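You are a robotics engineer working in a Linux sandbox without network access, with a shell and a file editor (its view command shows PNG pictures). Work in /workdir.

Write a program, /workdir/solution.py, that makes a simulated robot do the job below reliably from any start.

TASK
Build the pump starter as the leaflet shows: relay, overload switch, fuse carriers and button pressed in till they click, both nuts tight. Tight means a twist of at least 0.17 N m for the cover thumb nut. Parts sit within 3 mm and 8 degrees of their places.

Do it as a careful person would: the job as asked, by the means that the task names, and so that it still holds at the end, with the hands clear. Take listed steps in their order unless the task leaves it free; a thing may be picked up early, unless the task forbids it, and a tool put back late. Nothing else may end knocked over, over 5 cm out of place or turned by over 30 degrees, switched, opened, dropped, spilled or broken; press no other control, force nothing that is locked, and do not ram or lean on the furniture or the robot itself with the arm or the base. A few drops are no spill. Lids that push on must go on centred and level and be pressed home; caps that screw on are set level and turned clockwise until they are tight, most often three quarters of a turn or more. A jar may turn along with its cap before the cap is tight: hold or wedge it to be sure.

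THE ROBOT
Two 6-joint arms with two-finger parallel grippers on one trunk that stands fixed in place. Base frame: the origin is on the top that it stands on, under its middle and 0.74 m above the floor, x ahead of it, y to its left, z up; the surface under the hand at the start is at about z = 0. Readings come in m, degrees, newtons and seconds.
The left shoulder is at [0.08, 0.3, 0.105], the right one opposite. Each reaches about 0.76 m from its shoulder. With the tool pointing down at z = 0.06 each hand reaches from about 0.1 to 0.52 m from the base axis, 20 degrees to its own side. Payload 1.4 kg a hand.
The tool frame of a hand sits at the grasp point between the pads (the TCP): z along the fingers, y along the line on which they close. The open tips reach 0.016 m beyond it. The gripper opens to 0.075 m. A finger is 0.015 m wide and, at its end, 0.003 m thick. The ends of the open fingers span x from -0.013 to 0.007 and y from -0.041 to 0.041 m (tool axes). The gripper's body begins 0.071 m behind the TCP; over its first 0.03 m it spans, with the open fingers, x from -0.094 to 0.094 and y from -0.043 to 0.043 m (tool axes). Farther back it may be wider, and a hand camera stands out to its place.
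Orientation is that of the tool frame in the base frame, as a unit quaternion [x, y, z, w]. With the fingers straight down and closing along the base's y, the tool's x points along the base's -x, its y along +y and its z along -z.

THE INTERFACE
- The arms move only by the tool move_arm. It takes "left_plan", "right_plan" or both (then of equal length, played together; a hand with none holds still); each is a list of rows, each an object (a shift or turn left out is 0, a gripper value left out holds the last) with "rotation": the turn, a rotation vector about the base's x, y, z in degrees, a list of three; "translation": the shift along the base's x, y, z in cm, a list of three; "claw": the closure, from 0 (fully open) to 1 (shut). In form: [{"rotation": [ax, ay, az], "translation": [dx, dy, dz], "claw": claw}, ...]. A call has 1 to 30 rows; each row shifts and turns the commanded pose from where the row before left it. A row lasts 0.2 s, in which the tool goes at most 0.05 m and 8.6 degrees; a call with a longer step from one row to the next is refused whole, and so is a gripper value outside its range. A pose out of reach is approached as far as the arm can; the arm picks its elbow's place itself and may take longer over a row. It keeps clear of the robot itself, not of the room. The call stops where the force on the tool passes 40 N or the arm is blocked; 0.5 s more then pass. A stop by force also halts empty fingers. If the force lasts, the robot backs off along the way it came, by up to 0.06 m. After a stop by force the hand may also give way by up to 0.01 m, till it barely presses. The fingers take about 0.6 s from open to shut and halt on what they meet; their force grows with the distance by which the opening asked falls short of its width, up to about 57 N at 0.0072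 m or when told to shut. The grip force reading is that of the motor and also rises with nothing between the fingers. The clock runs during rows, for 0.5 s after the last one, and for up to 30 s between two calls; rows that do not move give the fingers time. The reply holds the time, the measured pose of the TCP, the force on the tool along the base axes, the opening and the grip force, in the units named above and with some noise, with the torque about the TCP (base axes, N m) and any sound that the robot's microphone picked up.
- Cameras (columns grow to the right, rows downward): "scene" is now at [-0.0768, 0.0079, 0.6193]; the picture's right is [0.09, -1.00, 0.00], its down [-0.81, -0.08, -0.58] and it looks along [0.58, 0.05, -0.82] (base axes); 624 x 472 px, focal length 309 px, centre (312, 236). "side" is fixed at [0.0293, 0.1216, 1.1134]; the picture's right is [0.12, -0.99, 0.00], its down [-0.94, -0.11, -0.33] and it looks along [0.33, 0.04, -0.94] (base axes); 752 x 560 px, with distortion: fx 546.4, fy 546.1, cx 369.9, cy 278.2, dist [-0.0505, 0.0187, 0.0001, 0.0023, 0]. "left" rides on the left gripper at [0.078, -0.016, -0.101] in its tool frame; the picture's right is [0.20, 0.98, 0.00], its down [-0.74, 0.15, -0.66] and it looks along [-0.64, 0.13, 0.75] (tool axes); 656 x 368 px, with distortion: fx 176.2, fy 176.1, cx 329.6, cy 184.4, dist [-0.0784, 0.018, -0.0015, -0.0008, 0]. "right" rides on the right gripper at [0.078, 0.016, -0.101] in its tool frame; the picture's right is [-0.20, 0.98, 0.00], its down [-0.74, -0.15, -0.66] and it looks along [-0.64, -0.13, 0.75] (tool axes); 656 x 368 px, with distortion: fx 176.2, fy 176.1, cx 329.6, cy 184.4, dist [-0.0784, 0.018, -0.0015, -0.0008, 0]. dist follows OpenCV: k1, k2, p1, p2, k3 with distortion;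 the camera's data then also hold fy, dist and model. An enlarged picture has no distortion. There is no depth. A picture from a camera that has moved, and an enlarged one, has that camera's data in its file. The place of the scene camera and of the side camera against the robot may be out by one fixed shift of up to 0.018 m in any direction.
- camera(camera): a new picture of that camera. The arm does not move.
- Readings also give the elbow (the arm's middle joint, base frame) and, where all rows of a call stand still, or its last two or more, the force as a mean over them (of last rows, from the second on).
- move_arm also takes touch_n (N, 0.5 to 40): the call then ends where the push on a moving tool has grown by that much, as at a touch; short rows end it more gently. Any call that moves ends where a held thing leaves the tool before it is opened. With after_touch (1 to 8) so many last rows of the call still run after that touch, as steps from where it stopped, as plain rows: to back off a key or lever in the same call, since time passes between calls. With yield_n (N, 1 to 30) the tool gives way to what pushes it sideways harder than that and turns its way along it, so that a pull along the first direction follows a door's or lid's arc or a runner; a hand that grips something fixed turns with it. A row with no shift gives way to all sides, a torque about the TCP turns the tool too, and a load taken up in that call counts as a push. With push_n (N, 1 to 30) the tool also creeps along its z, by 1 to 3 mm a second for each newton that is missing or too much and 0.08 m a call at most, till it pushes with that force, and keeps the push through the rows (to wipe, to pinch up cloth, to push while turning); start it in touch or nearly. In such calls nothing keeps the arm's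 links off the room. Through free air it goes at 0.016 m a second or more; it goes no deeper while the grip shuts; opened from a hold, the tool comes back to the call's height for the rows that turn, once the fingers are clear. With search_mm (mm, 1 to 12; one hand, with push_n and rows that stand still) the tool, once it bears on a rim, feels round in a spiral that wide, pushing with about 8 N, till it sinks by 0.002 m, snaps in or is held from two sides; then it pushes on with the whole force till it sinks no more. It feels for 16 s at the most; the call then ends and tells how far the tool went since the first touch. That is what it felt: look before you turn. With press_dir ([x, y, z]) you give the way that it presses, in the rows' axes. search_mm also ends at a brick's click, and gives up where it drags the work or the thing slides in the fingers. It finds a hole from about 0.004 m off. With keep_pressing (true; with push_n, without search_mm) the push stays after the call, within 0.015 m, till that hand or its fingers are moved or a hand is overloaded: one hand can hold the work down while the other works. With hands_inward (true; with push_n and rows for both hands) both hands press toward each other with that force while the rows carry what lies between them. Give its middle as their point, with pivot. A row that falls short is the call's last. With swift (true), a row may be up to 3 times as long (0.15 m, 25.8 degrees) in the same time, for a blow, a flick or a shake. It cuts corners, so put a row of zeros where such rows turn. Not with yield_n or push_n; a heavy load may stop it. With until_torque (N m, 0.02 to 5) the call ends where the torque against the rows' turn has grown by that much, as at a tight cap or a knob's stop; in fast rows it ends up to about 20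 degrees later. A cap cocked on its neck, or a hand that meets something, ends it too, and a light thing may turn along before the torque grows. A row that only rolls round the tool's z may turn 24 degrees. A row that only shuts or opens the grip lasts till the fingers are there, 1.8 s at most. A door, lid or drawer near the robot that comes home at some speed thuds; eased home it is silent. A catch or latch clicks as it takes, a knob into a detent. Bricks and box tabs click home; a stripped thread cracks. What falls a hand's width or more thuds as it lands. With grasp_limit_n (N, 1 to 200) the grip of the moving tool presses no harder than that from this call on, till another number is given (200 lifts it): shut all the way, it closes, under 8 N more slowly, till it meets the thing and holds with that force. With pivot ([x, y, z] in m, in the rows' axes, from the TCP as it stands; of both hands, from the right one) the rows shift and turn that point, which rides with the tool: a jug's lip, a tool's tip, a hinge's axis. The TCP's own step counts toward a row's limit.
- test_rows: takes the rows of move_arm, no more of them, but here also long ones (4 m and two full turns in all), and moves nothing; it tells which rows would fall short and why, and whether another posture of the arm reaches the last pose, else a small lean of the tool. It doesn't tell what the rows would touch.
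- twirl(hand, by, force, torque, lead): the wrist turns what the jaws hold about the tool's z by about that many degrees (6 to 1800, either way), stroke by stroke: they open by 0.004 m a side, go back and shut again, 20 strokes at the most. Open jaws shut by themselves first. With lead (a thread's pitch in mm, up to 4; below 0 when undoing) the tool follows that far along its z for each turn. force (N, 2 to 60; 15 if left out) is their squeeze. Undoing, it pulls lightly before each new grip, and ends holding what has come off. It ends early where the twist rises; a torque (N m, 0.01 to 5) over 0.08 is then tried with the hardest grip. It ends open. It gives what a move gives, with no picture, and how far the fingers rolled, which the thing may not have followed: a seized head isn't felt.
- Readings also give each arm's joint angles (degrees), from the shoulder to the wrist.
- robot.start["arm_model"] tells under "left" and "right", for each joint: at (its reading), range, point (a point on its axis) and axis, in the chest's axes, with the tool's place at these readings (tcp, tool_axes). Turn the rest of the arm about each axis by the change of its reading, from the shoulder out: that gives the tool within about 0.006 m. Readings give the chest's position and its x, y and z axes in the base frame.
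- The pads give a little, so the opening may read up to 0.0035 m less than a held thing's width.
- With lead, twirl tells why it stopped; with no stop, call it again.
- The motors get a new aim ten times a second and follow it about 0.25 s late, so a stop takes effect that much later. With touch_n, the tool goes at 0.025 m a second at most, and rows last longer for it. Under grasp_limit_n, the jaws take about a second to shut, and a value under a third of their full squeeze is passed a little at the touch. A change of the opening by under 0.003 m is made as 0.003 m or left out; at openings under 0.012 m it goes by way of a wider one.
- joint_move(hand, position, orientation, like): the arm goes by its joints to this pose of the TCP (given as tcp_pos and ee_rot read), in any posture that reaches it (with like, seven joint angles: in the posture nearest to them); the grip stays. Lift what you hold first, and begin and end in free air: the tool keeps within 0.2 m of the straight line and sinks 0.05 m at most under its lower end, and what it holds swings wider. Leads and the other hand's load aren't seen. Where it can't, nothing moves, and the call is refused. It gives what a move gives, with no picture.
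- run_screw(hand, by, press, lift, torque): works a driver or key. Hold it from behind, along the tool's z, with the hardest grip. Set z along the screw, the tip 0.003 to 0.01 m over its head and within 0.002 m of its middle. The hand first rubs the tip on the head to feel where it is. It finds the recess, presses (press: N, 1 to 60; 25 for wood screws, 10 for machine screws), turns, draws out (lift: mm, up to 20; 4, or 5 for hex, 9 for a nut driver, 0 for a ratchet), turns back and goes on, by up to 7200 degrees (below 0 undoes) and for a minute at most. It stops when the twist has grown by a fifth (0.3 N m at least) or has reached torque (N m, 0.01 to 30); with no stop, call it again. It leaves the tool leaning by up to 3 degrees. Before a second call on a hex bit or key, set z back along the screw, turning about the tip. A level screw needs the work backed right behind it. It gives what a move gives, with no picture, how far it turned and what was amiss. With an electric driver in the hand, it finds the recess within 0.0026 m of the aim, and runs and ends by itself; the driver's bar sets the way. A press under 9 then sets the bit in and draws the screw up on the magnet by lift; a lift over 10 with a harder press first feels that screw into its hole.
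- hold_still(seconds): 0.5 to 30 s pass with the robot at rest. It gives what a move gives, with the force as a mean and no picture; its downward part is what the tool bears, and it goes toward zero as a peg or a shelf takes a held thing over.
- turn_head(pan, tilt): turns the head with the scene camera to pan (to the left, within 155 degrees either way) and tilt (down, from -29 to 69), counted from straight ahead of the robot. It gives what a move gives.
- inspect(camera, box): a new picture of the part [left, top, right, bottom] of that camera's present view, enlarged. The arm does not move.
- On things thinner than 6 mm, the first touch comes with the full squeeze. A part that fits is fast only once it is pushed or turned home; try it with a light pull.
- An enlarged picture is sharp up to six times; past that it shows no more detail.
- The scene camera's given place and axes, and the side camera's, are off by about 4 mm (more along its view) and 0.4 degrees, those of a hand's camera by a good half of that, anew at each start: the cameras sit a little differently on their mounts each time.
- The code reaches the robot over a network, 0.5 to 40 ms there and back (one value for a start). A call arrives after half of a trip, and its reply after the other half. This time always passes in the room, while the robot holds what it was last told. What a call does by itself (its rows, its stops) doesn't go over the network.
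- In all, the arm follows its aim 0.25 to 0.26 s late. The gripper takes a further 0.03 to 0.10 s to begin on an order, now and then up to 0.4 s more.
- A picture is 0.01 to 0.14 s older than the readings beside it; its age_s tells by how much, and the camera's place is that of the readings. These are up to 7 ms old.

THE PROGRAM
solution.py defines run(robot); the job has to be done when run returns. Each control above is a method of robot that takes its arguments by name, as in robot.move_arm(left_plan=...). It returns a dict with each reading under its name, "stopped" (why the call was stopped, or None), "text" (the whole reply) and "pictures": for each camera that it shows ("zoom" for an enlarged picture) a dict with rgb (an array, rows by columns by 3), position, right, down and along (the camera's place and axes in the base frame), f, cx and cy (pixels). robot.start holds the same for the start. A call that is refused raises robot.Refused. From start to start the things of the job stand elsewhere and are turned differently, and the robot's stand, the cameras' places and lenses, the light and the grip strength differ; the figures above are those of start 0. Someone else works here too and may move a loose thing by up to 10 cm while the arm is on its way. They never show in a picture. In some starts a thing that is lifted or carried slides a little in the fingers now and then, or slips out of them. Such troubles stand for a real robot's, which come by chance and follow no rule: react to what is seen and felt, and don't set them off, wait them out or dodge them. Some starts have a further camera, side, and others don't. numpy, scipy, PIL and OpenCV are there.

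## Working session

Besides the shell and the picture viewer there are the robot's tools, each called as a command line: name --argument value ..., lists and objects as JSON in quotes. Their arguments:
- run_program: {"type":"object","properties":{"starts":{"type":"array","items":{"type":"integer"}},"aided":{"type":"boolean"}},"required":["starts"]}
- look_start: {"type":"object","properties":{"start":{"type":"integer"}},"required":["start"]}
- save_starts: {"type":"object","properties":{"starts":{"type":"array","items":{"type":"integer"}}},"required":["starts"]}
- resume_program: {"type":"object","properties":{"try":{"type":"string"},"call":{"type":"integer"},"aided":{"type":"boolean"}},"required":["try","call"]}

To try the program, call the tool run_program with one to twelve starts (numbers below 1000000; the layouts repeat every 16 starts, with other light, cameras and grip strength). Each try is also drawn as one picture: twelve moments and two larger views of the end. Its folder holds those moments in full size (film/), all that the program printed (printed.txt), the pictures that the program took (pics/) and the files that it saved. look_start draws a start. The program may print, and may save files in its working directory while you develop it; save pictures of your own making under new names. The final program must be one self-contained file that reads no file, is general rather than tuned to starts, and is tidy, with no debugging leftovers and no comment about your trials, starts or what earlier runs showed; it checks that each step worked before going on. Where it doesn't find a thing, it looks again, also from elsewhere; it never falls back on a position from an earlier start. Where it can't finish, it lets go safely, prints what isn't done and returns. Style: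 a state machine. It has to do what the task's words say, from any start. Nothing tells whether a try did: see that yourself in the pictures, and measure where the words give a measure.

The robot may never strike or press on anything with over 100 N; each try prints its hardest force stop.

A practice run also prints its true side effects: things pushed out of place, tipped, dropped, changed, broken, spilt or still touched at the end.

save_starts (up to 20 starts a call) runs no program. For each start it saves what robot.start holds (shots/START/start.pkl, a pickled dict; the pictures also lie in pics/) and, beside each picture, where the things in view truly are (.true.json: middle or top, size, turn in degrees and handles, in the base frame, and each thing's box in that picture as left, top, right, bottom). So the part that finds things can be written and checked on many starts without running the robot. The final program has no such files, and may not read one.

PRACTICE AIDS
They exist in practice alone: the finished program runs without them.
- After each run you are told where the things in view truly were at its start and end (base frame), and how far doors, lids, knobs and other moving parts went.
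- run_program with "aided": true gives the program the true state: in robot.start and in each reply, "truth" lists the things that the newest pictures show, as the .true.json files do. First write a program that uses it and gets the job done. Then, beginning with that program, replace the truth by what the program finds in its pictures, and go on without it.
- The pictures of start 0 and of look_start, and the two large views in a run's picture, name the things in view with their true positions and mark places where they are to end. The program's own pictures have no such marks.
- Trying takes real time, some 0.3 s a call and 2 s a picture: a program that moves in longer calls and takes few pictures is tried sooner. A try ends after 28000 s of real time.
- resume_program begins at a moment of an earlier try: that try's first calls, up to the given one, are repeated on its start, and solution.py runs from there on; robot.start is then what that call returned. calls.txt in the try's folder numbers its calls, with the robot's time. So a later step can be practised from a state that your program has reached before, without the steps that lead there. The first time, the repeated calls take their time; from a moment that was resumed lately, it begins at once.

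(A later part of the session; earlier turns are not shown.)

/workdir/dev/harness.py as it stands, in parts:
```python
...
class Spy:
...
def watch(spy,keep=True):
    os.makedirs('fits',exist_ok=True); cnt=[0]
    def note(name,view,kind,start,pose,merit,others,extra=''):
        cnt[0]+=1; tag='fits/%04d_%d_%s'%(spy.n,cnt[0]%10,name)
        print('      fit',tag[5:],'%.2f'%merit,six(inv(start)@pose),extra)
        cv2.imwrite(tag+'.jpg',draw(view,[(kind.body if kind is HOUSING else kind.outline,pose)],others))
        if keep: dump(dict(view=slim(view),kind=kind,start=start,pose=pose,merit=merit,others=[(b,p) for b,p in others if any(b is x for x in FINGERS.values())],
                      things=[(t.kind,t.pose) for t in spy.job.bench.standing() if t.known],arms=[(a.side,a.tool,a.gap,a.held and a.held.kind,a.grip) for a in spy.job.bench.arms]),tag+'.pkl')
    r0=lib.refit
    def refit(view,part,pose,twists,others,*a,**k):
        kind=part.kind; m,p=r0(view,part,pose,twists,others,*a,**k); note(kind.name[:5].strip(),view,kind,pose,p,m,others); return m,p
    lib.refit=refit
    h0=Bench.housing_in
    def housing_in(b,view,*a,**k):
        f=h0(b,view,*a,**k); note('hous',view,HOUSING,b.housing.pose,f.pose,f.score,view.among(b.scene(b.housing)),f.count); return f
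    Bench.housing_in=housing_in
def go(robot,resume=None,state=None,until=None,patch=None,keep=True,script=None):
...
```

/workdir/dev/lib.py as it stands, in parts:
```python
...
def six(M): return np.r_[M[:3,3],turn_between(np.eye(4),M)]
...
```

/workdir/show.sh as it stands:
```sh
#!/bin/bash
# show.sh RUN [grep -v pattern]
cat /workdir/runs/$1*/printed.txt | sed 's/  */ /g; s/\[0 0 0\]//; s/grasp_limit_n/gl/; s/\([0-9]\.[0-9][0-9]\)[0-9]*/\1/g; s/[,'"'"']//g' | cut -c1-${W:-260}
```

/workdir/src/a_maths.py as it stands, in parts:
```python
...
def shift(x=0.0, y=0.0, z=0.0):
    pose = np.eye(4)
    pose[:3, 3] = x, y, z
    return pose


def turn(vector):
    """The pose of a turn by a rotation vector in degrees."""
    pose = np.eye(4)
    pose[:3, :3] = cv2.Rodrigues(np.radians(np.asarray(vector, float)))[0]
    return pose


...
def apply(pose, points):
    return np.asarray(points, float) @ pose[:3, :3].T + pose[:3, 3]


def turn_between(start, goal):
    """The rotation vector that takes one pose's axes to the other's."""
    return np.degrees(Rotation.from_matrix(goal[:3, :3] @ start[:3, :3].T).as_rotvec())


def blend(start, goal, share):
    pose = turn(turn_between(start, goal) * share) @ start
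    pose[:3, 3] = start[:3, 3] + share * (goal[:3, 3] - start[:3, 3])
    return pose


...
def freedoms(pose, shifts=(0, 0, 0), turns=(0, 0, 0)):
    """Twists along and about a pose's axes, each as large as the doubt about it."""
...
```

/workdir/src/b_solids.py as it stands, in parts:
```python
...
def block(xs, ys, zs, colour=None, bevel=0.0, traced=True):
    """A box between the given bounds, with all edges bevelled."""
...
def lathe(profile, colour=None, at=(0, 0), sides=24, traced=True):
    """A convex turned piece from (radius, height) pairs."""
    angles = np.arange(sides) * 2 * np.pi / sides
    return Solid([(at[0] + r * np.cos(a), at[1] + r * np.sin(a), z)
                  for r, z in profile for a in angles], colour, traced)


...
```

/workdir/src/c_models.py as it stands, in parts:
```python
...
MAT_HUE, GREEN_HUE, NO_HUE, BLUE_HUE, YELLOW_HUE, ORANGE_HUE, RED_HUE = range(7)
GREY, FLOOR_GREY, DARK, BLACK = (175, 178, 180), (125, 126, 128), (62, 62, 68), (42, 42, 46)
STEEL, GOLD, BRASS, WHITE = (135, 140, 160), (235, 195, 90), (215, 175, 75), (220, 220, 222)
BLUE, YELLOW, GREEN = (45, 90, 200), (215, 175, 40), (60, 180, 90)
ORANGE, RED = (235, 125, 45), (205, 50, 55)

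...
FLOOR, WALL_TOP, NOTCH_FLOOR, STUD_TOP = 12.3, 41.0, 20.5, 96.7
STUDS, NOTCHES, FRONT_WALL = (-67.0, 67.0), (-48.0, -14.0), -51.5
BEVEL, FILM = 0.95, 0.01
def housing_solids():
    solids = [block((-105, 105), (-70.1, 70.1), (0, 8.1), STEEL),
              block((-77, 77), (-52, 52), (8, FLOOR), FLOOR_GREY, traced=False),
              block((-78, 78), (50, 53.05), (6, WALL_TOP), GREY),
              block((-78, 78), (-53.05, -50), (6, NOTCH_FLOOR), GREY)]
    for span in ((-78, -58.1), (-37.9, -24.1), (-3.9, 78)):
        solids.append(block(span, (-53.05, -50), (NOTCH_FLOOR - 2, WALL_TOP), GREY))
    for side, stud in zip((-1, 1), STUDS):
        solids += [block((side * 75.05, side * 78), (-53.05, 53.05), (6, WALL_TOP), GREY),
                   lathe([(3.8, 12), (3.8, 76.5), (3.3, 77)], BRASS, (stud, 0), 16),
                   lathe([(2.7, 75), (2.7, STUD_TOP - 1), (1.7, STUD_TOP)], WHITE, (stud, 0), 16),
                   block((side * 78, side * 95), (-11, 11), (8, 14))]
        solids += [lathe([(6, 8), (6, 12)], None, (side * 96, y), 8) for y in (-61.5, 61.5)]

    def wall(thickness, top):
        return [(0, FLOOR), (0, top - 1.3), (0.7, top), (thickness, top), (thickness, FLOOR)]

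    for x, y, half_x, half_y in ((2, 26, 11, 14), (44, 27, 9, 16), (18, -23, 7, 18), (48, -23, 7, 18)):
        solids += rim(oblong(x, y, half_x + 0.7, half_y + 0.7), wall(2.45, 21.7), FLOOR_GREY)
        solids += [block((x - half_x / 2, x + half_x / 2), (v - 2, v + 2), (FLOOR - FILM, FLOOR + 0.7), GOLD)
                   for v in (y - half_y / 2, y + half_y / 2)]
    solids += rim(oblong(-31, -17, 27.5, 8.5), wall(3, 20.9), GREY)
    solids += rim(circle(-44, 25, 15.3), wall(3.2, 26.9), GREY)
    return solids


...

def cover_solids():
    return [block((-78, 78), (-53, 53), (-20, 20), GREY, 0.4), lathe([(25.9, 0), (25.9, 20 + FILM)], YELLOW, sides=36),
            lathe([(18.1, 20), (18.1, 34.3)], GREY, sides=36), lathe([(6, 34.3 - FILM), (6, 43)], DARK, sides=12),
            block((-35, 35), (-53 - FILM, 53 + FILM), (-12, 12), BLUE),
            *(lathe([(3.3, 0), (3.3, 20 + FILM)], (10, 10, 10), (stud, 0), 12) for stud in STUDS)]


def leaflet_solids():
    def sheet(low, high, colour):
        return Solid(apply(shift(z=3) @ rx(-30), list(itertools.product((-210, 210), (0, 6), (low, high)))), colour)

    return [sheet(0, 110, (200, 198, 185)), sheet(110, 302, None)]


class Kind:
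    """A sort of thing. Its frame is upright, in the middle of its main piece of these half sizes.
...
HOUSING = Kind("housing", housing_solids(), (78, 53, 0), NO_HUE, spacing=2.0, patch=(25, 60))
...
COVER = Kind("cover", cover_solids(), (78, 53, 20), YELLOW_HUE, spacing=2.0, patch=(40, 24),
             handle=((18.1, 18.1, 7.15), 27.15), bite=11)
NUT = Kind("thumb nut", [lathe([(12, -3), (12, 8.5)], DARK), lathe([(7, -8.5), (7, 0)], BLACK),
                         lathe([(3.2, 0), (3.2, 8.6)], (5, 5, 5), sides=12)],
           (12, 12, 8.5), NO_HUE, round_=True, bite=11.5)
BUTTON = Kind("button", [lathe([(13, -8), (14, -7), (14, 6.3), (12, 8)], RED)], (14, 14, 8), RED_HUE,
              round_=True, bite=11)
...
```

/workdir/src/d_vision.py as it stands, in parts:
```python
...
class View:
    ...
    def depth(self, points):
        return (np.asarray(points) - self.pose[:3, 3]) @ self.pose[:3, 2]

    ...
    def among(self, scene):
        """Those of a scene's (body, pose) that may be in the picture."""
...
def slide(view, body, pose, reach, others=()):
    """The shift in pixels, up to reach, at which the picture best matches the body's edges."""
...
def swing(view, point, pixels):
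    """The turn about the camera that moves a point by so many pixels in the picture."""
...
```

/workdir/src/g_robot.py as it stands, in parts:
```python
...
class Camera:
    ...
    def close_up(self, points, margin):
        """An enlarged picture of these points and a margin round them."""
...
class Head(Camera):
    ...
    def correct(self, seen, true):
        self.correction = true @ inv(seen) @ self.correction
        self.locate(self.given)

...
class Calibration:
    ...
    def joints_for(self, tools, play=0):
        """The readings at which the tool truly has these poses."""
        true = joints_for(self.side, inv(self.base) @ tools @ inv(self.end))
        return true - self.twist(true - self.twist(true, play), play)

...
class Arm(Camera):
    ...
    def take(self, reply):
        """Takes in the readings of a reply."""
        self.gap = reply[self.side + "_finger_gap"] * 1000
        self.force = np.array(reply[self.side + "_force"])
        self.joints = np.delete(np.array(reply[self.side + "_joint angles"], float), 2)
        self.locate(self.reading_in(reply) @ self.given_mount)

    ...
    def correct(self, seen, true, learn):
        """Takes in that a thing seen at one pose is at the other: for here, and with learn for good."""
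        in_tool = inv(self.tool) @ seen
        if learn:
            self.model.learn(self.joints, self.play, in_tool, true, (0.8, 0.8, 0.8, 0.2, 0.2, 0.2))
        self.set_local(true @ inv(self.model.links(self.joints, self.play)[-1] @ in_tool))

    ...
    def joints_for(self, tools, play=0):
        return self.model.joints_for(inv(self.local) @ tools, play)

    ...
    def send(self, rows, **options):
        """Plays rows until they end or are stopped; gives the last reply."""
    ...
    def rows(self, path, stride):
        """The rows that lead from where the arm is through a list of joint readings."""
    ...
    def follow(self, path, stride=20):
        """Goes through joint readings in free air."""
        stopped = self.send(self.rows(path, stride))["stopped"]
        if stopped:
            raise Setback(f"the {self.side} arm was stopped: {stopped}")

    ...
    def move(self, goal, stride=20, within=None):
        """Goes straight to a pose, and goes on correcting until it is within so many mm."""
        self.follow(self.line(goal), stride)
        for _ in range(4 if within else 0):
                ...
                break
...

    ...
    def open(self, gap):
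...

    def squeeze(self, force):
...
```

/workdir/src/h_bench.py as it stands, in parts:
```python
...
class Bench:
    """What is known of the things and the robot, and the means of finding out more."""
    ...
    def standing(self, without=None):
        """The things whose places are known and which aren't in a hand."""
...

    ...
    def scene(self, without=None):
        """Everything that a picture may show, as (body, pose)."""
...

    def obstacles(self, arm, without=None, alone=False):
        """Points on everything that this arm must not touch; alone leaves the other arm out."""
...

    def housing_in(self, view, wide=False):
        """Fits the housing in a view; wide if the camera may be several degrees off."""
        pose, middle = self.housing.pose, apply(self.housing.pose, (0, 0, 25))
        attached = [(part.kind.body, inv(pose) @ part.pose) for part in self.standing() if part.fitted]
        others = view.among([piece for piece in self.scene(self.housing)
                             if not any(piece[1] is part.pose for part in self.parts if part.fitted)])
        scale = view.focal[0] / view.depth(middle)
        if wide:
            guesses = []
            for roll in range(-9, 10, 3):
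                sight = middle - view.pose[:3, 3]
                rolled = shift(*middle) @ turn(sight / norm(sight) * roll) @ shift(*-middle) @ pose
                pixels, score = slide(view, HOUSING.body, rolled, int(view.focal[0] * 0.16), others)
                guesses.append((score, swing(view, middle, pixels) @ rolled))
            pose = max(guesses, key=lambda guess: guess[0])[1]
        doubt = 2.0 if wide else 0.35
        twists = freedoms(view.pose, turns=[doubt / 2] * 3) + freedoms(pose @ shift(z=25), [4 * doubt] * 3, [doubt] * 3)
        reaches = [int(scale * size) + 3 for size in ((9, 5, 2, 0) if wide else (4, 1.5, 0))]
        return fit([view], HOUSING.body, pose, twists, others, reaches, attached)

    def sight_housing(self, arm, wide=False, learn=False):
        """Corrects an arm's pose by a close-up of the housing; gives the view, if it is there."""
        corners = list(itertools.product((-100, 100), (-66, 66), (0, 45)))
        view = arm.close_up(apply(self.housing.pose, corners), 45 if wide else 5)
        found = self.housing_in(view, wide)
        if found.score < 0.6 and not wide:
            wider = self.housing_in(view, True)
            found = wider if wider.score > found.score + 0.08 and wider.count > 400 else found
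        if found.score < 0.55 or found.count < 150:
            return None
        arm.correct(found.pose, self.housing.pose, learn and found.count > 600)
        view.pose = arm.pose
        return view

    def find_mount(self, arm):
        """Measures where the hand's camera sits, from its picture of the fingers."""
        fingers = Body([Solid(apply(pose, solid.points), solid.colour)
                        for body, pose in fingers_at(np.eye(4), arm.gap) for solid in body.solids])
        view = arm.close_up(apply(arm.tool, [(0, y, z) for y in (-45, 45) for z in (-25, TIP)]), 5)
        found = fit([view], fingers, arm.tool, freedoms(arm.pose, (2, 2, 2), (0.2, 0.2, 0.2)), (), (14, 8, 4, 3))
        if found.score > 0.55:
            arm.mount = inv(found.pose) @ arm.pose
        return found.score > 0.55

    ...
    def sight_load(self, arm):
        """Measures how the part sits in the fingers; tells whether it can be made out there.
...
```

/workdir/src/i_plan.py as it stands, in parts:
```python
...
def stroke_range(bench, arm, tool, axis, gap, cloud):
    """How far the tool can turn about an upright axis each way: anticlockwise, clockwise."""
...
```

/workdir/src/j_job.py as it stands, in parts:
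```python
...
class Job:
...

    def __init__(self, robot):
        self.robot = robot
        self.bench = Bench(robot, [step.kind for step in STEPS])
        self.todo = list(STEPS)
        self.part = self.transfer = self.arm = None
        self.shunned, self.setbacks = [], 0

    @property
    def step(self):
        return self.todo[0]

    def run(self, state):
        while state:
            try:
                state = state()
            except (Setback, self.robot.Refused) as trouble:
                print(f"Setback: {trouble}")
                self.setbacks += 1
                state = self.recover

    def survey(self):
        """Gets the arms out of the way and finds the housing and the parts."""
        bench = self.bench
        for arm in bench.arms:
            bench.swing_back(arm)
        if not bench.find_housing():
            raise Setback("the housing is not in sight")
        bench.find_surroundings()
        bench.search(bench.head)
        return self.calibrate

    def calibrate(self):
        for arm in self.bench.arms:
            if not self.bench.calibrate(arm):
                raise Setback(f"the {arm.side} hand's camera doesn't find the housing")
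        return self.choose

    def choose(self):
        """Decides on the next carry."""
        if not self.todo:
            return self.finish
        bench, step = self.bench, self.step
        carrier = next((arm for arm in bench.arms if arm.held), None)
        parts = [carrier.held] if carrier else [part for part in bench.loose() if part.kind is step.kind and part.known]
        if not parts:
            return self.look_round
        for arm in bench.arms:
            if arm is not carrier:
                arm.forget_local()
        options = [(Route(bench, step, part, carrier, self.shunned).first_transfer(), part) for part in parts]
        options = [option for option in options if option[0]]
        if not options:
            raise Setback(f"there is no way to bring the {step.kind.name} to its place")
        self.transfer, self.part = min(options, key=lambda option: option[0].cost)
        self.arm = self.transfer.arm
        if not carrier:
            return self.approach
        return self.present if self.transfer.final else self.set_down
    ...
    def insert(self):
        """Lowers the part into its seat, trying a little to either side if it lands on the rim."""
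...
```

View /tmp/a.png

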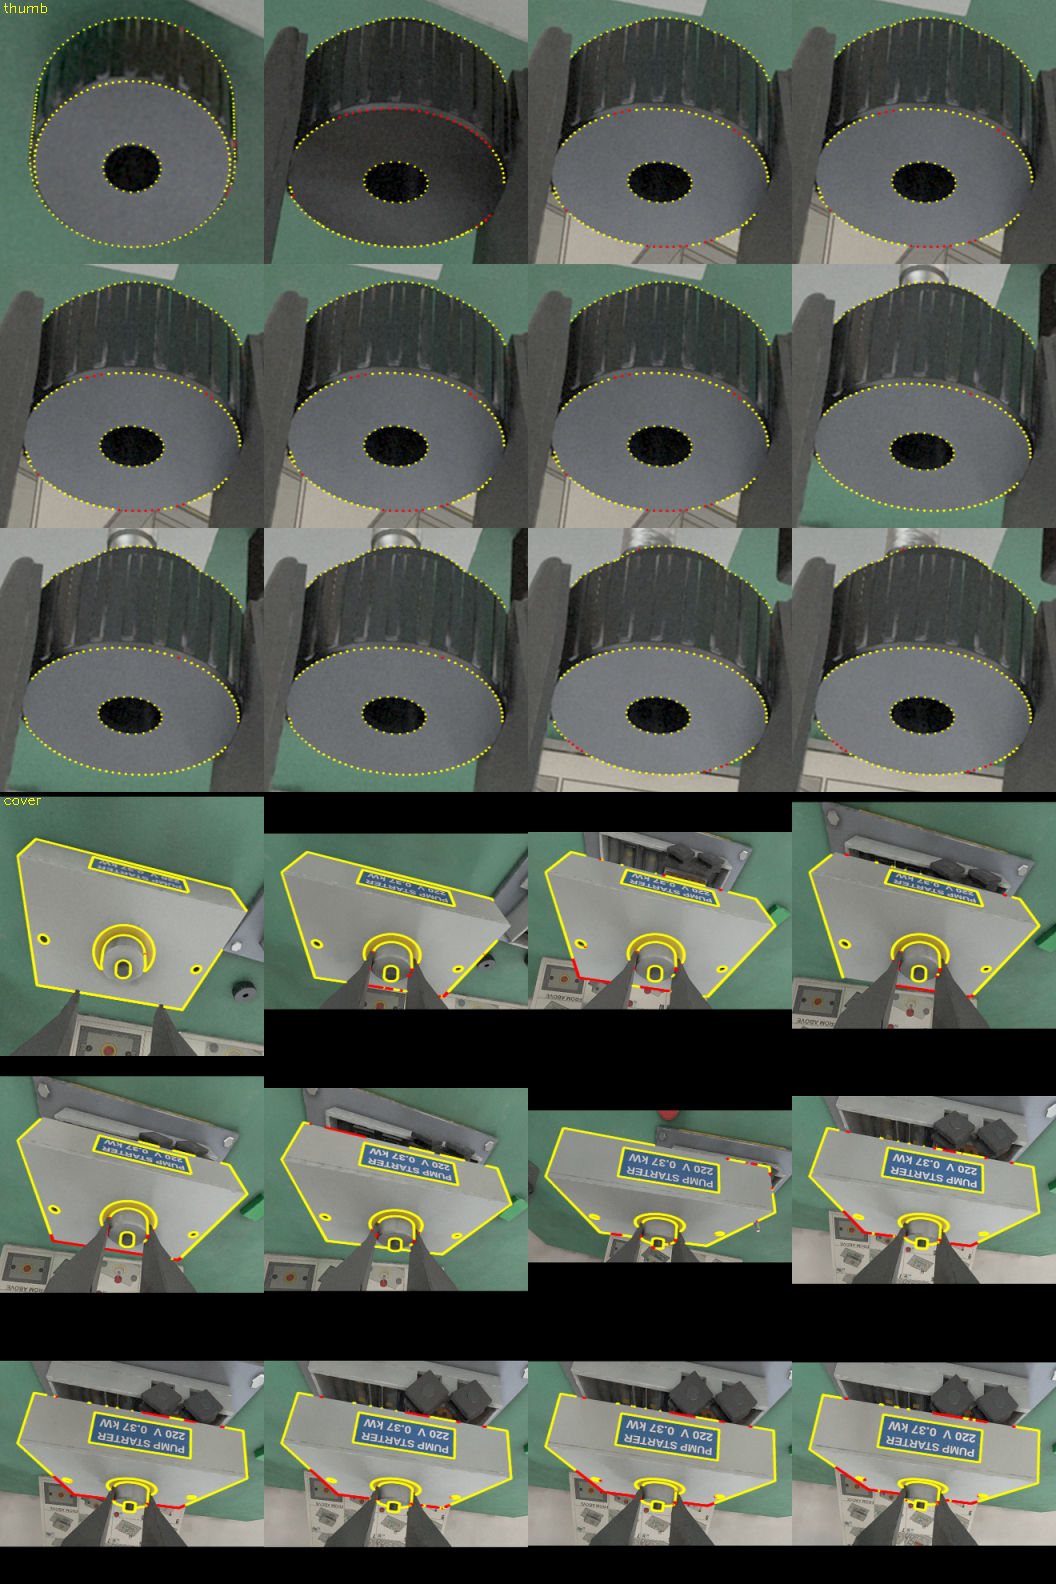

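```bash
cd /workdir; python - <<'E'
s=open('src/c_models.py').read()
a=s.index('def cover_solids'); b=s.index('def leaflet_solids')
s=s[:a]+'''def cover_solids():
    return [block((-78, 78), (-53, 53), (-20.2, 20), GREY, 0.4), lathe([(25.9, 0), (25.9, 20 + FILM)], YELLOW, sides=36),
            lathe([(17.9, 20), (17.9, 34.8), (16.9, 35.8)], GREY, sides=36),
            lathe([(5.8, 35.8 - FILM), (5.8, 43.3), (5.4, 43.7)], DARK, sides=16),
            block((-35.1, 35.1), (-53 - FILM, 53 + FILM), (-12.7, 11.3), BLUE),
            *(lathe([(4, 0), (4, 20 + FILM)], HOLE, (stud, 0), 16) for stud in STUDS)]


def nut_solids():
    return [lathe([(12, -3.2), (12, 7.9), (11.4, 8.5)], BLACK, sides=36), lathe([(7.6, -8.5), (7.6, 0)], BLACK),
            lathe([(11.4, 0), (11.4, 8.5 + FILM)], (72, 72, 80), sides=36),
            lathe([(3.4, 0), (3.4, 8.5 + 2 * FILM)], HOLE, sides=16)]


'''+s[b:]
s=s.replace("ORANGE, RED = (235, 125, 45), (205, 50, 55)","ORANGE, RED, HOLE = (235, 125, 45), (205, 50, 55), (8, 8, 8)")
a=s.index('NUT = Kind'); b=s.index('BUTTON = Kind')
s=s[:a]+'NUT = Kind("thumb nut", nut_solids(), (12, 12, 8.5), NO_HUE, round_=True, bite=11.5)\n'+s[b:]
s=s.replace("handle=((18.1, 18.1, 7.15), 27.15), bite=11","handle=((17.9, 17.9, 7.9), 27.9), bite=12.3")
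s=s.replace("lathe([(2.7, 75), (2.7, STUD_TOP - 1), (1.7, STUD_TOP)], WHITE, (stud, 0), 16)","lathe([(2.9, 75), (2.9, STUD_TOP - 2.6), (1.5, STUD_TOP)], WHITE, (stud, 0), 16)")
open('src/c_models.py','w').write(s)
s=open('src/h_bench.py').read()
a=s.index('    def housing_in('); b=s.index('    def find_mount')
s=s[:a]+'''    @property
    def landmark(self):
        """The thing by which the hands find their places: the housing, or the cover that hides it."""
        return next((part for part in self.parts if part.kind is COVER and part.fitted), self.housing)

    def landmark_in(self, view, wide=False):
        """Fits the landmark in a view; wide if the camera may be several degrees off."""
        landmark = self.landmark
        body = HOUSING.body if landmark is self.housing else COVER.outline
        pose, middle = landmark.pose, apply(landmark.pose, (0, 0, 20))
        built = [thing for thing in self.standing(landmark) if thing.fitted or thing is self.housing]
        attached = [(thing.kind.body, inv(pose) @ thing.pose) for thing in built]
        others = view.among([piece for piece in self.scene(landmark) if all(piece[1] is not thing.pose for thing in built)])
        scale = view.focal[0] / view.depth(middle)
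        if wide:
            guesses = []
            for roll in range(-9, 10, 3):
                sight = middle - view.pose[:3, 3]
                rolled = shift(*middle) @ turn(sight / norm(sight) * roll) @ shift(*-middle) @ pose
                pixels, score = slide(view, body, rolled, int(view.focal[0] * 0.16), others)
                guesses.append((score, swing(view, middle, pixels) @ rolled))
            pose = max(guesses, key=lambda guess: guess[0])[1]
        doubt = 2.0 if wide else 0.35
        twists = freedoms(view.pose, turns=[doubt / 2] * 3) + freedoms(pose @ shift(z=20), [4 * doubt] * 3, [doubt] * 3)
        reaches = [int(scale * size) + 3 for size in ((9, 5, 2, 0) if wide else (4, 1.5, 0))]
        return fit([view], body, pose, twists, others, reaches, attached)

    def sight_landmark(self, arm, wide=False, learn=False):
        """Corrects an arm's pose by a close-up of the landmark; gives the view, if it is there."""
        landmark = self.landmark
        bounds = ((-100, 100), (-66, 66), (0, 45)) if landmark is self.housing else zip(COVER.body.low, COVER.body.high)
        view = arm.close_up(apply(landmark.pose, list(itertools.product(*bounds))), 45 if wide else 5)
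        found = self.landmark_in(view, wide)
        if found.score < 0.6 and not wide:
            wider = self.landmark_in(view, True)
            found = wider if wider.score > found.score + 0.08 and wider.count > 400 else found
        if found.score < 0.55 or found.count < 150:
            return None
        arm.correct(found.pose, landmark.pose, learn and found.count > 600 and landmark is self.housing)
        view.pose = arm.pose
        return view

'''+s[b:]
s=s.replace('sight_housing','sight_landmark')
open('src/h_bench.py','w').write(s)
s=open('src/j_job.py').read().replace('sight_housing','sight_landmark'); open('src/j_job.py','w').write(s)
s=open('dev/harness.py').read()
a=s.index("    h0=Bench.housing_in"); b=s.index("def go(")
s=s[:a]+'''    h0=Bench.landmark_in
    def landmark_in(b,view,*a,**k):
        f=h0(b,view,*a,**k); L=b.landmark; note('hous' if L is b.housing else 'lid',view,L.kind,L.pose,f.pose,f.score,view.among(b.scene(L)),f.count); return f
    Bench.landmark_in=landmark_in
'''+s[b:]
open('dev/harness.py','w').write(s)
E
cat > solution.py <<'E'
import sys; sys.path.insert(0,'/workdir/dev')
from harness import *
def script(job,spy):
    b,arm=job.bench,job.arm; T=job.transfer.target; H=b.housing.pose; part=arm.held
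    def rel(): return six(inv(T)@arm.tool@arm.grip)
    def to(x,y,z,stride=20,n=1,tol=0.5):
        goal=T@shift(x,y,z)@inv(arm.grip)
        for k in range(n):
            arm.move(blend(arm.tool,goal,0.85 if n>1 else 1),stride)
            r=rel()
            if abs(r[0]-x)<tol and abs(r[1]-y)<tol and abs(r[2]-z)<1.2: break
    arm.grip_merit=0
    b.sight_landmark(arm); b.sight_load(arm)
    print('grip',six(arm.grip),'T',six(inv(H)@T))
    for x,y in ((0,0),(-1.5,-1.5),(1.5,-1.5),(-1.5,1.5)):
        to(x,y,20,n=2); to(x,y,18.5,n=3,stride=1.2); print('ABOVE',x,y,rel())
        to(x,y,3,stride=1.2); print('RESULT',x,y,rel())
        if rel()[2]<11: break
        arm.move(shift(z=30-rel()[2])@arm.tool,3)
    b.sight_landmark(arm); b.sight_load(arm); print('ON',rel(),six(arm.grip))
    nut=arm.tool@arm.grip; about=shift(*nut[:3,3]); home=arm.tool.copy()
    cloud=b.obstacles(arm,part,alone=True)
    ccw,cw=stroke_range(b,arm,home,nut,32,cloud); print('range',ccw,cw)
    ccw=min(ccw,50); cw=min(cw,50)
    def arc(a0,a1,dz=0):
        n=int(abs(a1-a0)/7)+1
        tools=np.array([shift(z=dz)@about@rz(a)@inv(about)@home for a in np.linspace(a0,a1,n+1)[1:]])
        ahead=arm.joints_for(tools)
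        return arm.joints_for(tools,np.clip((ahead-arm.slack)/arm.PLAY,-1,1))
    def ang(): return turn_between(home,arm.tool)[2]
    for k in range(16):
        r=arm.send(arm.rows(arc(ang(),-cw,-2-0.25*k),20),until_torque=0.3)
        print('TURNED',k,'%.1f'%ang(),rel()[:3],r['stopped'])
        if k%3==0: b.sight_landmark(arm); b.sight_load(arm); print('   SEEN',rel()[:3],six(arm.grip))
        arm.open(32)
        arm.follow(arc(ang(),ccw,-0.25*k)); print('BACK','%.1f'%ang(),rel()[:3])
        arm.squeeze(30)
def run(robot):
    go(robot,resume=('023',101),script=script)
E
```

```text
(no output)
```

resume_program --try "023_start0" --call 101

```text
start 0: the program ran to its end; ended at 352 s after 86 calls; force stops 0; side effects: sb nut is still touched; picture: runs/025_start0/film.png
truly, at the start (base frame, m): run capacitor middle [0.505, 0.277, 0.031], turned 12.0 degrees; terminal block middle [0.397, 0.207, 0.011], turned 154.0 degrees; cable grommet middle [0.504, 0.134, 0.011], turned -146.0 degrees; cable grommet middle [0.459, 0.109, 0.011], turned 121.0 degrees; starter cover middle [0.24, -0.116, 0.032], turned -131.0 degrees; start relay middle [0.385, 0.335, 0.011], turned 153.0 degrees; overload switch middle [0.341, 0.422, 0.009], turned -15.0 degrees; fuse carrier middle [0.473, 0.224, 0.007], turned -145.0 degrees; fuse carrier middle [0.286, 0.261, 0.007], turned 115.0 degrees; cover thumb nut middle [0.394, 0.038, 0.009], turned -100.0 degrees; cover thumb nut middle [0.367, -0.025, 0.009], turned 103.0 degrees; stop button middle [0.194, 0.087, 0.008], turned 29.0 degrees; leaflet middle [0.522, -0.148, 0.133], turned -133.0 degrees
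truly, at the end (base frame, m): run capacitor middle [0.505, 0.277, 0.031], turned 12.0 degrees; terminal block middle [0.397, 0.207, 0.011], turned 154.0 degrees; cable grommet middle [0.504, 0.134, 0.011], turned -146.0 degrees; cable grommet middle [0.459, 0.109, 0.011], turned 121.0 degrees; starter cover middle [0.326, 0.085, 0.072], turned -135.0 degrees; start relay middle [0.385, 0.335, 0.011], turned 153.0 degrees; overload switch middle [0.341, 0.422, 0.009], turned -15.0 degrees; fuse carrier middle [0.473, 0.224, 0.007], turned -145.0 degrees; fuse carrier middle [0.286, 0.261, 0.007], turned 115.0 degrees; cover thumb nut middle [0.394, 0.038, 0.009], turned -100.0 degrees; cover thumb nut middle [0.373, 0.132, 0.09], turned 3.0 degrees; stop button middle [0.194, 0.087, 0.008], turned 29.0 degrees; leaflet middle [0.522, -0.148, 0.133], turned -133.0 degrees
```

```bash
cd /workdir; W=190 ./show.sh 025 | grep -v 'l n1 ' 
```

```text
 fit 0102_1_lid 0.92 [-0.37 -0.66 0.38 0.46 -0.99 0.65] 531
 fit 0103_2_thumb 0.79 [ 1.48 -0.52 -0.87 -2.69 -4.37 0.03] 
grip [ -2.6 0.29 12.85 -43.97 -164.75 3.51] T [-67. 0. 89.5 0. 0. 120. ]
 #107 l n3 [-1.8 2. 0.1] -> t181 [371.6 142.5 118. ] F [1.9 -0.8 -0.2] T [-0.02 0.0 -0.04] g22.4/45 
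 #108 l n4 [ 2.6 -3. 1.5] -> t183 [373.5 140.5 120.7] F [2.0 0.2 -0.7] T [0.04 0.04 -0.03] g22.4/45 
ABOVE 0 0 [ 1.14 0.09 20.45 -0.01 -0.24 0.01]
 #109 l n16 [ -2.4 0.3 -18.8] -> t186 [373.8 138.9 104.2] F [4.2 -1.5 2.8] T [-0.12 0.02 -0.01] g22.4/45 
RESULT 0 0 [ 2.12 -0.75 4.35 -0.22 -0.71 -0.08]
 fit 0110_3_lid 0.92 [ 1.26 0.25 0.27 0.12 -0.22 0.15] 535
 fit 0111_4_thumb 0.79 [ 0.44 0.15 -0.37 -0.95 -1.45 0.02] 
ON [ 1.95 -1.95 3.66 -0.48 -0.68 -0.2 ] [ -2.6 0.29 12.85 -43.97 -164.75 3.51]
range 70 70
 #112 l n8 [ 4.4 -0. -2.4] {until_torque: 0.3} -> t189 [376.3 138.4 104.1] F [-1.9 2.5 1.1] T [-0.1 0.23 0.03] g22.4/45 
TURNED 0 -49.4 [ 0.12 -3.45 3.66] None
 fit 0113_5_lid 0.88 [ 0.03 -0.08 0.06 0.21 0.04 -0.26] 413
 fit 0114_6_thumb 0.73 [ 0.44 0.16 -0.41 -1.38 -1.44 -0. ] 
 SEEN [ 0.34 -3.37 3.42] [ -2.6 0.29 12.85 -43.97 -164.75 3.51]
 #116 l n15 [-2.5 0.4 1.6] -> t194 [374.1 138.7 100.4] F [4.0 -2.6 1.6] T [0.03 0.05 -0.12] g32.4/0 
BACK 50.1 [2.86 0.21 0.5 ]
 #118 l n15 [ 3.5 -1.7 1.4] {until_torque: 0.3} -> t199 [376.3 137. 100.4] F [-6.5 4.3 -3.5] T [-0.08 -0.14 0.04] g23.0/28 
TURNED 1 -50.0 [ 0.3 -4.78 0.11] None
 #120 l n15 [-2.3 1.6 2.4] -> t204 [374.5 139.6 105. ] F [-1.2 0.9 -1.6] T [-0.1 -0.03 -0.05] g32.1/0 
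BACK 49.8 [2.67 1.36 4.69]
 #122 l n15 [ 2.3 -1.6 -3.8] {until_torque: 0.3} -> t209 [376.3 136.5 104.5] F [-3.9 3.7 0.5] T [-0.16 -0.08 0.13] g22.7/29 
TURNED 2 -49.9 [ 0.54 -5.33 4.35] None
 #124 l n15 [-2.3 2.2 -0.4] -> t214 [375.9 139.3 100.8] F [-6.9 3.9 -4.1] T [-0.07 -0.06 -0.11] g32.7/0 
BACK 49.8 [4.1 1.38 0.49]
 #126 l n15 [ 1.5 -1.5 0.8] {until_torque: 0.3} -> t219 [376.6 136.5 100.6] F [-3.6 -0.6 -3.2] T [0.04 0.01 0.13] g22.4/26 
TURNED 3 -50.1 [ 0.74 -5.21 0.45] None
 fit 0127_7_lid 0.87 [ 1.87 0.35 0.08 0.01 -0.02 0.18] 415
 fit 0128_8_thumb 0.69 [-3.24 2.16 2.69 -0.93 -0.34 -0. ] 
 fit 0128_9_thumb 0.19 [ 3.3 -1.9 -5.17 2.26 4.34 0.01] 
 fit 0128_0_thumb 0.69 [-2.5 1.74 1.71 -5.61 -8.48 -0.12] 
 fit 0128_1_thumb 0.68 [-2.98 2.03 3.91 3.61 7.45 0.08] 
 fit 0128_2_thumb 0.17 [ 6.39 -3.62 -5.29 4.56 7.78 -0.03] 
 fit 0128_3_thumb 0.17 [ 2.43 -1.26 -6.46 0.69 1.52 0.08] 
 SEEN [ 0.24 -3.18 2.59] [ 0.78 0.25 9.54 -44.19 -165.34 2.55]
 #130 l n15 [-1.5 3.4 2.4] -> t225 [375.3 142.3 103.6] F [-8.8 4.1 -4.8] T [-0.14 -0.03 -0.09] g32.4/0 
BACK 50.2 [-1.31 0.93 5.9 ]
 #132 l n15 [ 2.2 -0.3 -2.7] {until_torque: 0.3} -> t230 [376.1 136. 103. ] F [-7.1 4.3 -0.7] T [-0.25 -0.02 -0.01] g23.0/28 
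TURNED 4 -50.3 [-0.79 -3.9 5.54] None
 #134 l n15 [-3.2 -0.5 0.1] -> t235 [374.8 142.1 101.9] F [-9.9 5.0 -4.6] T [0.04 -0.11 -0.08] g31.9/0 
BACK 50.5 [-1.72 0.6 4.23]
 #136 l n15 [ 2.8 -0.3 -1.1] {until_torque: 0.3} -> t240 [376.9 137. 101.8] F [5.2 -4.1 3.1] T [0.04 0.12 0.13] g22.7/27 
TURNED 5 -49.8 [-0.3 -2.66 4.24] None
 #138 l n15 [-2.6 1.8 1.1] -> t245 [373.6 142.6 101.9] F [5.0 -4.8 2.9] T [0.07 0.03 -0.03] g32.7/0 
BACK 50.1 [-3.13 0.73 4.12]
 #140 l n15 [ 4.1 -0.5 -0.9] {until_torque: 0.3} -> t250 [376.9 138. 101.3] F [1.9 -0.2 0.1] T [-0.12 0.33 0.01] g22.4/27 
TURNED 6 -50.2 [-0.85 -3.12 3.76] None
 fit 0141_4_lid 0.88 [-1.48 -0.57 -0.06 -0.01 -0.09 -0.13] 411
 fit 0142_5_thumb 0.68 [ 2.08 -0.85 -1.98 -0.17 1.37 0.04] 
 fit 0142_6_thumb 0.69 [ 2.21 -0.91 -1.83 -0.21 1.28 0.03] 
 fit 0142_7_thumb 0.68 [ 2.91 -1.28 -2.57 -4.74 -6.8 -0.09] 
 fit 0142_8_thumb 0.19 [ 2.88 -2.39 -7.42 2.21 3.67 0.01] 
 fit 0142_9_thumb 0.58 [ 3.92 -1.97 -2.6 -8.52 -14.75 0.01] 
 fit 0142_0_thumb 0.19 [ 2.89 -2.32 -7.57 0.85 1.43 -0. ] 
 SEEN [ 0.42 -2.77 1.63] [ -1.12 0.31 11.87 -43.86 -164.28 2.69]
 #144 l n15 [-3.6 -2. 1.2] -> t255 [376.2 140.6 102.7] F [4.4 -2.5 1.7] T [0.06 0.04 -0.1] g32.4/0 
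BACK 50.2 [2.24 2.03 2.98]
 #146 l n15 [ 1.5 -1.9 -2.3] {until_torque: 0.3} -> t261 [376. 135.3 102. ] F [0.0 -0.3 0.7] T [-0.04 0.19 0.09] g23.0/28 
TURNED 7 -49.8 [-0.12 -5.15 2.45] None
 #148 l n15 [-2.1 0.7 2.1] -> t265 [375.6 139.7 102.7] F [0.0 0.4 -0.7] T [-0.05 -0.03 -0.1] g31.9/0 
BACK 50.2 [1.91 0.97 3.02]
 #150 l n15 [ 2.3 -1.8 -2.4] {until_torque: 0.3} -> t270 [376.1 135.9 102. ] F [-1.6 1.2 0.9] T [0.03 0.14 0.11] g22.7/28 
TURNED 8 -50.0 [-0.02 -4.58 2.44] None
 #152 l n15 [-1.5 1.8 2.5] -> t275 [377.4 139.1 102.4] F [0.9 -0.4 -0.6] T [-0.09 0.01 -0.05] g32.7/0 
BACK 49.7 [3.78 0.89 2.64]
 #154 l n15 [ 0.4 -1.5 -2.2] {until_torque: 0.3} -> t280 [376.5 135.5 101.9] F [-3.7 -0.3 0.1] T [0.05 -0.09 0.14] g22.4/27 
TURNED 9 -50.0 [ 0.43 -4.88 2.33] None
 fit 0155_1_lid 0.86 [ 1.54 0.38 0.11 -0. 0.1 0.26] 424
 fit 0156_2_thumb 0.69 [-2.78 1.94 -1.29 -0.84 -0.52 -0.02] 
 fit 0156_3_thumb 0.21 [ 3.79 -2.64 -4.86 1.21 2.28 -0.01] 
 fit 0156_4_thumb 0.14 [ 3.38 -2.31 -5.94 6.41 11.67 0.02] 
 fit 0156_5_thumb 0.68 [-1.34 1.12 1.61 3.2 6.43 0.05] 
 fit 0156_6_thumb 0.13 [ 6.25 -3.76 -4.28 5.04 9.64 0. ] 
 fit 0156_7_thumb 0.17 [ 1.07 -1.48 -5.03 1.1 1.56 0.01] 
 SEEN [ 0.35 -3.27 0.76] [ 2.43 0.3 12.55 -44.03 -165.19 2.86]
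 #158 l n15 [-0.7 3.9 0.5] -> t286 [376.2 141.2 100.7] F [-0.8 0.3 -0.9] T [-0.07 0.0 -0.05] g32.4/0 
BACK 49.8 [-1.32 -0.21 -0.38]
 #160 l n15 [ 1.8 0. -1. ] {until_torque: 0.3} -> t291 [376.2 135.3 100.2] F [-7.1 3.3 -0.5] T [-0.11 0.27 0.16] g22.7/28 
TURNED 10 -50.3 [-0.68 -3.63 -0.64] None
 #162 l n15 [-2.2 0.9 1.5] -> t295 [374.2 142.3 101.1] F [-1.3 0.7 -2.0] T [-0.09 0.0 -0.04] g31.9/0 
BACK 50.3 [-3.54 0.22 0.11]
 #164 l n15 [ 3.5 -0.5 -1.4] {until_torque: 0.3} -> t301 [376.7 138. 100.3] F [-1.8 -1.0 0.0] T [0.04 0.1 0.06] g22.7/26 
TURNED 11 -50.0 [-0.93 -1.13 -0.54] None
 #166 l n15 [-2.4 -0.3 1.5] -> t306 [375.8 141.2 102. ] F [5.3 -1.8 1.9] T [-0.04 0.11 -0.11] g31.9/0 
BACK 50.1 [-1.76 -0.34 0.88]
 #168 l n15 [ 1. -0.6 -2.5] {until_torque: 0.3} -> t312 [376.4 135.7 101.2] F [-0.8 -1.0 1.1] T [0.19 0.17 0.05] g22.7/27 
TURNED 12 -49.8 [-0.51 -3.23 0.44] None
 fit 0169_8_lid 0.90 [ 0.08 0.03 -0.32 0.04 -0.1 -0.01] 413
 fit 0170_9_thumb 0.69 [-0.17 0.39 0. -0.03 1.56 0.05] 
 fit 0170_0_thumb 0.69 [ 0.04 0.27 0.1 -0.08 1.47 0.05] 
 fit 0170_1_thumb 0.09 [ 4.55 -2.86 -6.67 8.03 14.94 0.03] 
 fit 0170_2_thumb 0.16 [ 5.58 -3.66 -4.51 -5.67 -10.32 -0.03] 
 fit 0170_3_thumb 0.13 [ 5.5 -3.87 -4.39 5.69 9.93 -0.13] 
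 fit 0170_4_thumb 0.17 [ 0.61 -1.28 -3.94 2.08 3.17 0.01] 
 SEEN [ 0.26 -2.91 0.23] [ 2.76 0.25 12.5 -44.06 -163.77 2.91]
 #172 l n15 [-2.4 1.6 -0.2] -> t317 [373.8 142.4 98.8] F [-2.8 0.9 -1.9] T [-0.02 -0.01 -0.05] g32.7/0 
BACK 49.9 [-4.18 0.03 -1.91]
 #174 l n15 [ 3.5 -0.2 0.3] {until_torque: 0.3} -> t323 [377. 137.5 98.5] F [4.5 -4.9 1.9] T [0.08 0.16 0.12] g22.4/28 
TURNED 13 -49.7 [-0.86 -2.13 -2.18] None
 #176 l n15 [-3.2 0.4 1.9] -> t328 [374.1 142.6 101.6] F [-8.7 2.7 -3.6] T [-0.07 0.0 0.03] g32.4/0 
BACK 50.5 [-4.06 0.32 0.76]
 #178 l n15 [ 2.8 -0.2 -3.8] {until_torque: 0.3} -> t334 [376.6 137.7 101. ] F [2.3 -0.6 3.2] T [0.02 0.33 0.04] g22.4/28 
TURNED 14 -50.3 [-1.15 -2.2 0.5 ] None
 #180 l n15 [-3.3 -0. 0.6] -> t339 [374.3 142.3 97.8] F [-2.9 0.9 -1.5] T [-0.07 -0.02 -0.1] g32.4/0 
BACK 50.1 [-3.79 0.08 -3.03]
 #182 l n15 [ 3.4 -0.4 0.5] {until_torque: 0.3} -> t345 [376.7 137.2 98.3] F [6.4 -3.2 2.6] T [-0.21 0.16 -0.05] g23.0/26 
TURNED 15 -50.2 [-0.83 -1.4 -2.43] None
 fit 0183_5_lid 0.89 [-0.5 -0.19 0.4 -0.07 -0.05 -0.12] 395
 fit 0184_6_thumb 0.68 [ 2.22 -1.03 2.5 -0.71 -0.16 0. ] 
 fit 0184_7_thumb 0.68 [ 0.08 0.2 0.06 -0. 1.12 0.01] 
 fit 0184_8_thumb 0.68 [ 0.97 -0.32 -1.24 -4.58 -6.88 -0.08] 
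 fit 0184_9_thumb 0.68 [-0.91 0.77 1.08 4.74 9.31 0.1 ] 
 fit 0184_0_thumb 0.23 [ 8.59 -5.39 -6.75 3.62 6.25 -0.11] 
 fit 0184_1_thumb 0.16 [ 1.54 -2.15 -1.89 -2.63 -5.29 0. ] 
 SEEN [ 0.1 -3.08 -0.65] [ -0.09 0.21 10.49 -44.17 -164.3 3.11]
 #186 l n15 [-3.3 -0.6 2. ] -> t350 [375.1 141.3 101. ] F [4.3 -1.9 1.0] T [-0.07 0.03 -0.12] g31.9/0 
BACK 50.3 [-0.38 0.8 2.15]
END 259s calls 187
 
```

```bash
cd /workdir; for d in runs/008_start*; do echo $d $(stat -c %y $d/printed.txt | cut -c12-19) $(ls -t --time-style=+%T -l $d/pics | tail -1 | awk '{print $6}') $(ls -t --time-style=+%T -l $d/pics | sed -n 2p | awk '{print $6}') $(ls $d/pics | wc -l); done; head -5 runs/025_start0/calls.txt; tail -8 runs/025_start0/calls.txt | cut -c1-200; ls runs/025_start0
```

```text
runs/008_start0 23:03:46 00:00:00 00:00:00 50
runs/008_start1 23:04:03 00:00:00 00:00:00 50
runs/008_start2 23:03:45 00:00:00 00:00:00 50
runs/008_start3 23:03:59 00:00:00 00:00:00 50
runs/008_start4 23:04:01 00:00:00 00:00:00 50
runs/008_start5 23:03:45 00:00:00 00:00:00 50
runs/008_start6 23:03:44 00:00:00 00:00:00 50
runs/008_start7 23:04:03 00:00:00 00:00:00 50
1 0.1 s camera
2 0.1 s camera
3 0.1 s camera
4 6.3 s move_arm
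5 11.9 s move_arm
180 338.7 s move_arm
181 340.0 s move_arm
182 345.2 s move_arm
183 345.2 s inspect
184 345.4 s inspect
185 347.0 s move_arm
186 350.5 s move_arm
187 351.7 s move_arm
calls.txt
film
film.png
fits
pics
printed.txt
solution.py
st
```

```bash
cd /workdir; cat > solution.py <<'E'
import sys; sys.path.insert(0,'/workdir/dev')
from harness import *
def script(job,spy):
    b,arm=job.bench,job.arm; T=job.transfer.target; H=b.housing.pose; part=arm.held
    arm.take(spy.start); arm.grip_merit=0
    def rel(): return six(inv(T)@arm.tool@arm.grip)
    b.sight_landmark(arm); b.sight_load(arm); print(rel(),six(arm.grip))
    nut=arm.tool@arm.grip; about=shift(*nut[:3,3]); home=about@rz(-50)@inv(about)@arm.tool
    def arc(a0,a1,dz=0,step=7):
        n=int(abs(a1-a0)/step)+1
        tools=np.array([shift(z=dz)@about@rz(a)@inv(about)@home for a in np.linspace(a0,a1,n+1)[1:]])
        ahead=arm.joints_for(tools)
        return arm.joints_for(tools,np.clip((ahead-arm.slack)/arm.PLAY,-1,1))
    def ang(): return turn_between(home,arm.tool)[2]
    for k,(tq,sq) in enumerate([(.15,30),(.15,30),(.15,30),(.2,30),(.2,30),(.3,30),(.3,45),(.4,45),(.5,57),(.7,57),(1.0,57),(1.5,57)]):
        r=arm.send(arm.rows(arc(ang(),-50,0,4),20),until_torque=tq)
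        print('TURNED',k,tq,'%.1f'%ang(),rel()[:3],r['stopped'])
        if r['stopped']: print(r['text'])
        v=arm.close_up(nut[:3,3],20); cv2.imwrite('n%02d.png'%k,v.rgb[...,::-1])
        arm.open(32)
        arm.follow(arc(ang(),50)); print('BACK','%.1f'%ang(),rel()[:3])
        arm.squeeze(sq)
def run(robot):
    go(robot,resume=('023',101),script=script)
E
```

```text
(no output)
```

resume_program --try "025_start0" --call 187

```text
start 0: the program ran to its end; ended at 514 s after 62 calls; force stops 0; side effects: sb nut is still touched; picture: runs/026_start0/film.png
truly, at the start (base frame, m): run capacitor middle [0.505, 0.277, 0.031], turned 12.0 degrees; terminal block middle [0.397, 0.207, 0.011], turned 154.0 degrees; cable grommet middle [0.504, 0.134, 0.011], turned -146.0 degrees; cable grommet middle [0.459, 0.109, 0.011], turned 121.0 degrees; starter cover middle [0.24, -0.116, 0.032], turned -131.0 degrees; start relay middle [0.385, 0.335, 0.011], turned 153.0 degrees; overload switch middle [0.341, 0.422, 0.009], turned -15.0 degrees; fuse carrier middle [0.473, 0.224, 0.007], turned -145.0 degrees; fuse carrier middle [0.286, 0.261, 0.007], turned 115.0 degrees; cover thumb nut middle [0.394, 0.038, 0.009], turned -100.0 degrees; cover thumb nut middle [0.367, -0.025, 0.009], turned 103.0 degrees; stop button middle [0.194, 0.087, 0.008], turned 29.0 degrees; leaflet middle [0.522, -0.148, 0.133], turned -133.0 degrees
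truly, at the end (base frame, m): run capacitor middle [0.505, 0.277, 0.031], turned 12.0 degrees; terminal block middle [0.397, 0.207, 0.011], turned 154.0 degrees; cable grommet middle [0.504, 0.134, 0.011], turned -146.0 degrees; cable grommet middle [0.459, 0.109, 0.011], turned 121.0 degrees; starter cover middle [0.326, 0.085, 0.072], turned -135.0 degrees; start relay middle [0.385, 0.335, 0.011], turned 153.0 degrees; overload switch middle [0.341, 0.422, 0.009], turned -15.0 degrees; fuse carrier middle [0.473, 0.224, 0.007], turned -145.0 degrees; fuse carrier middle [0.286, 0.261, 0.007], turned 115.0 degrees; cover thumb nut middle [0.394, 0.038, 0.009], turned -100.0 degrees; cover thumb nut middle [0.373, 0.132, 0.088], turned 36.0 degrees; stop button middle [0.194, 0.087, 0.008], turned 29.0 degrees; leaflet middle [0.522, -0.148, 0.133], turned -133.0 degrees
```

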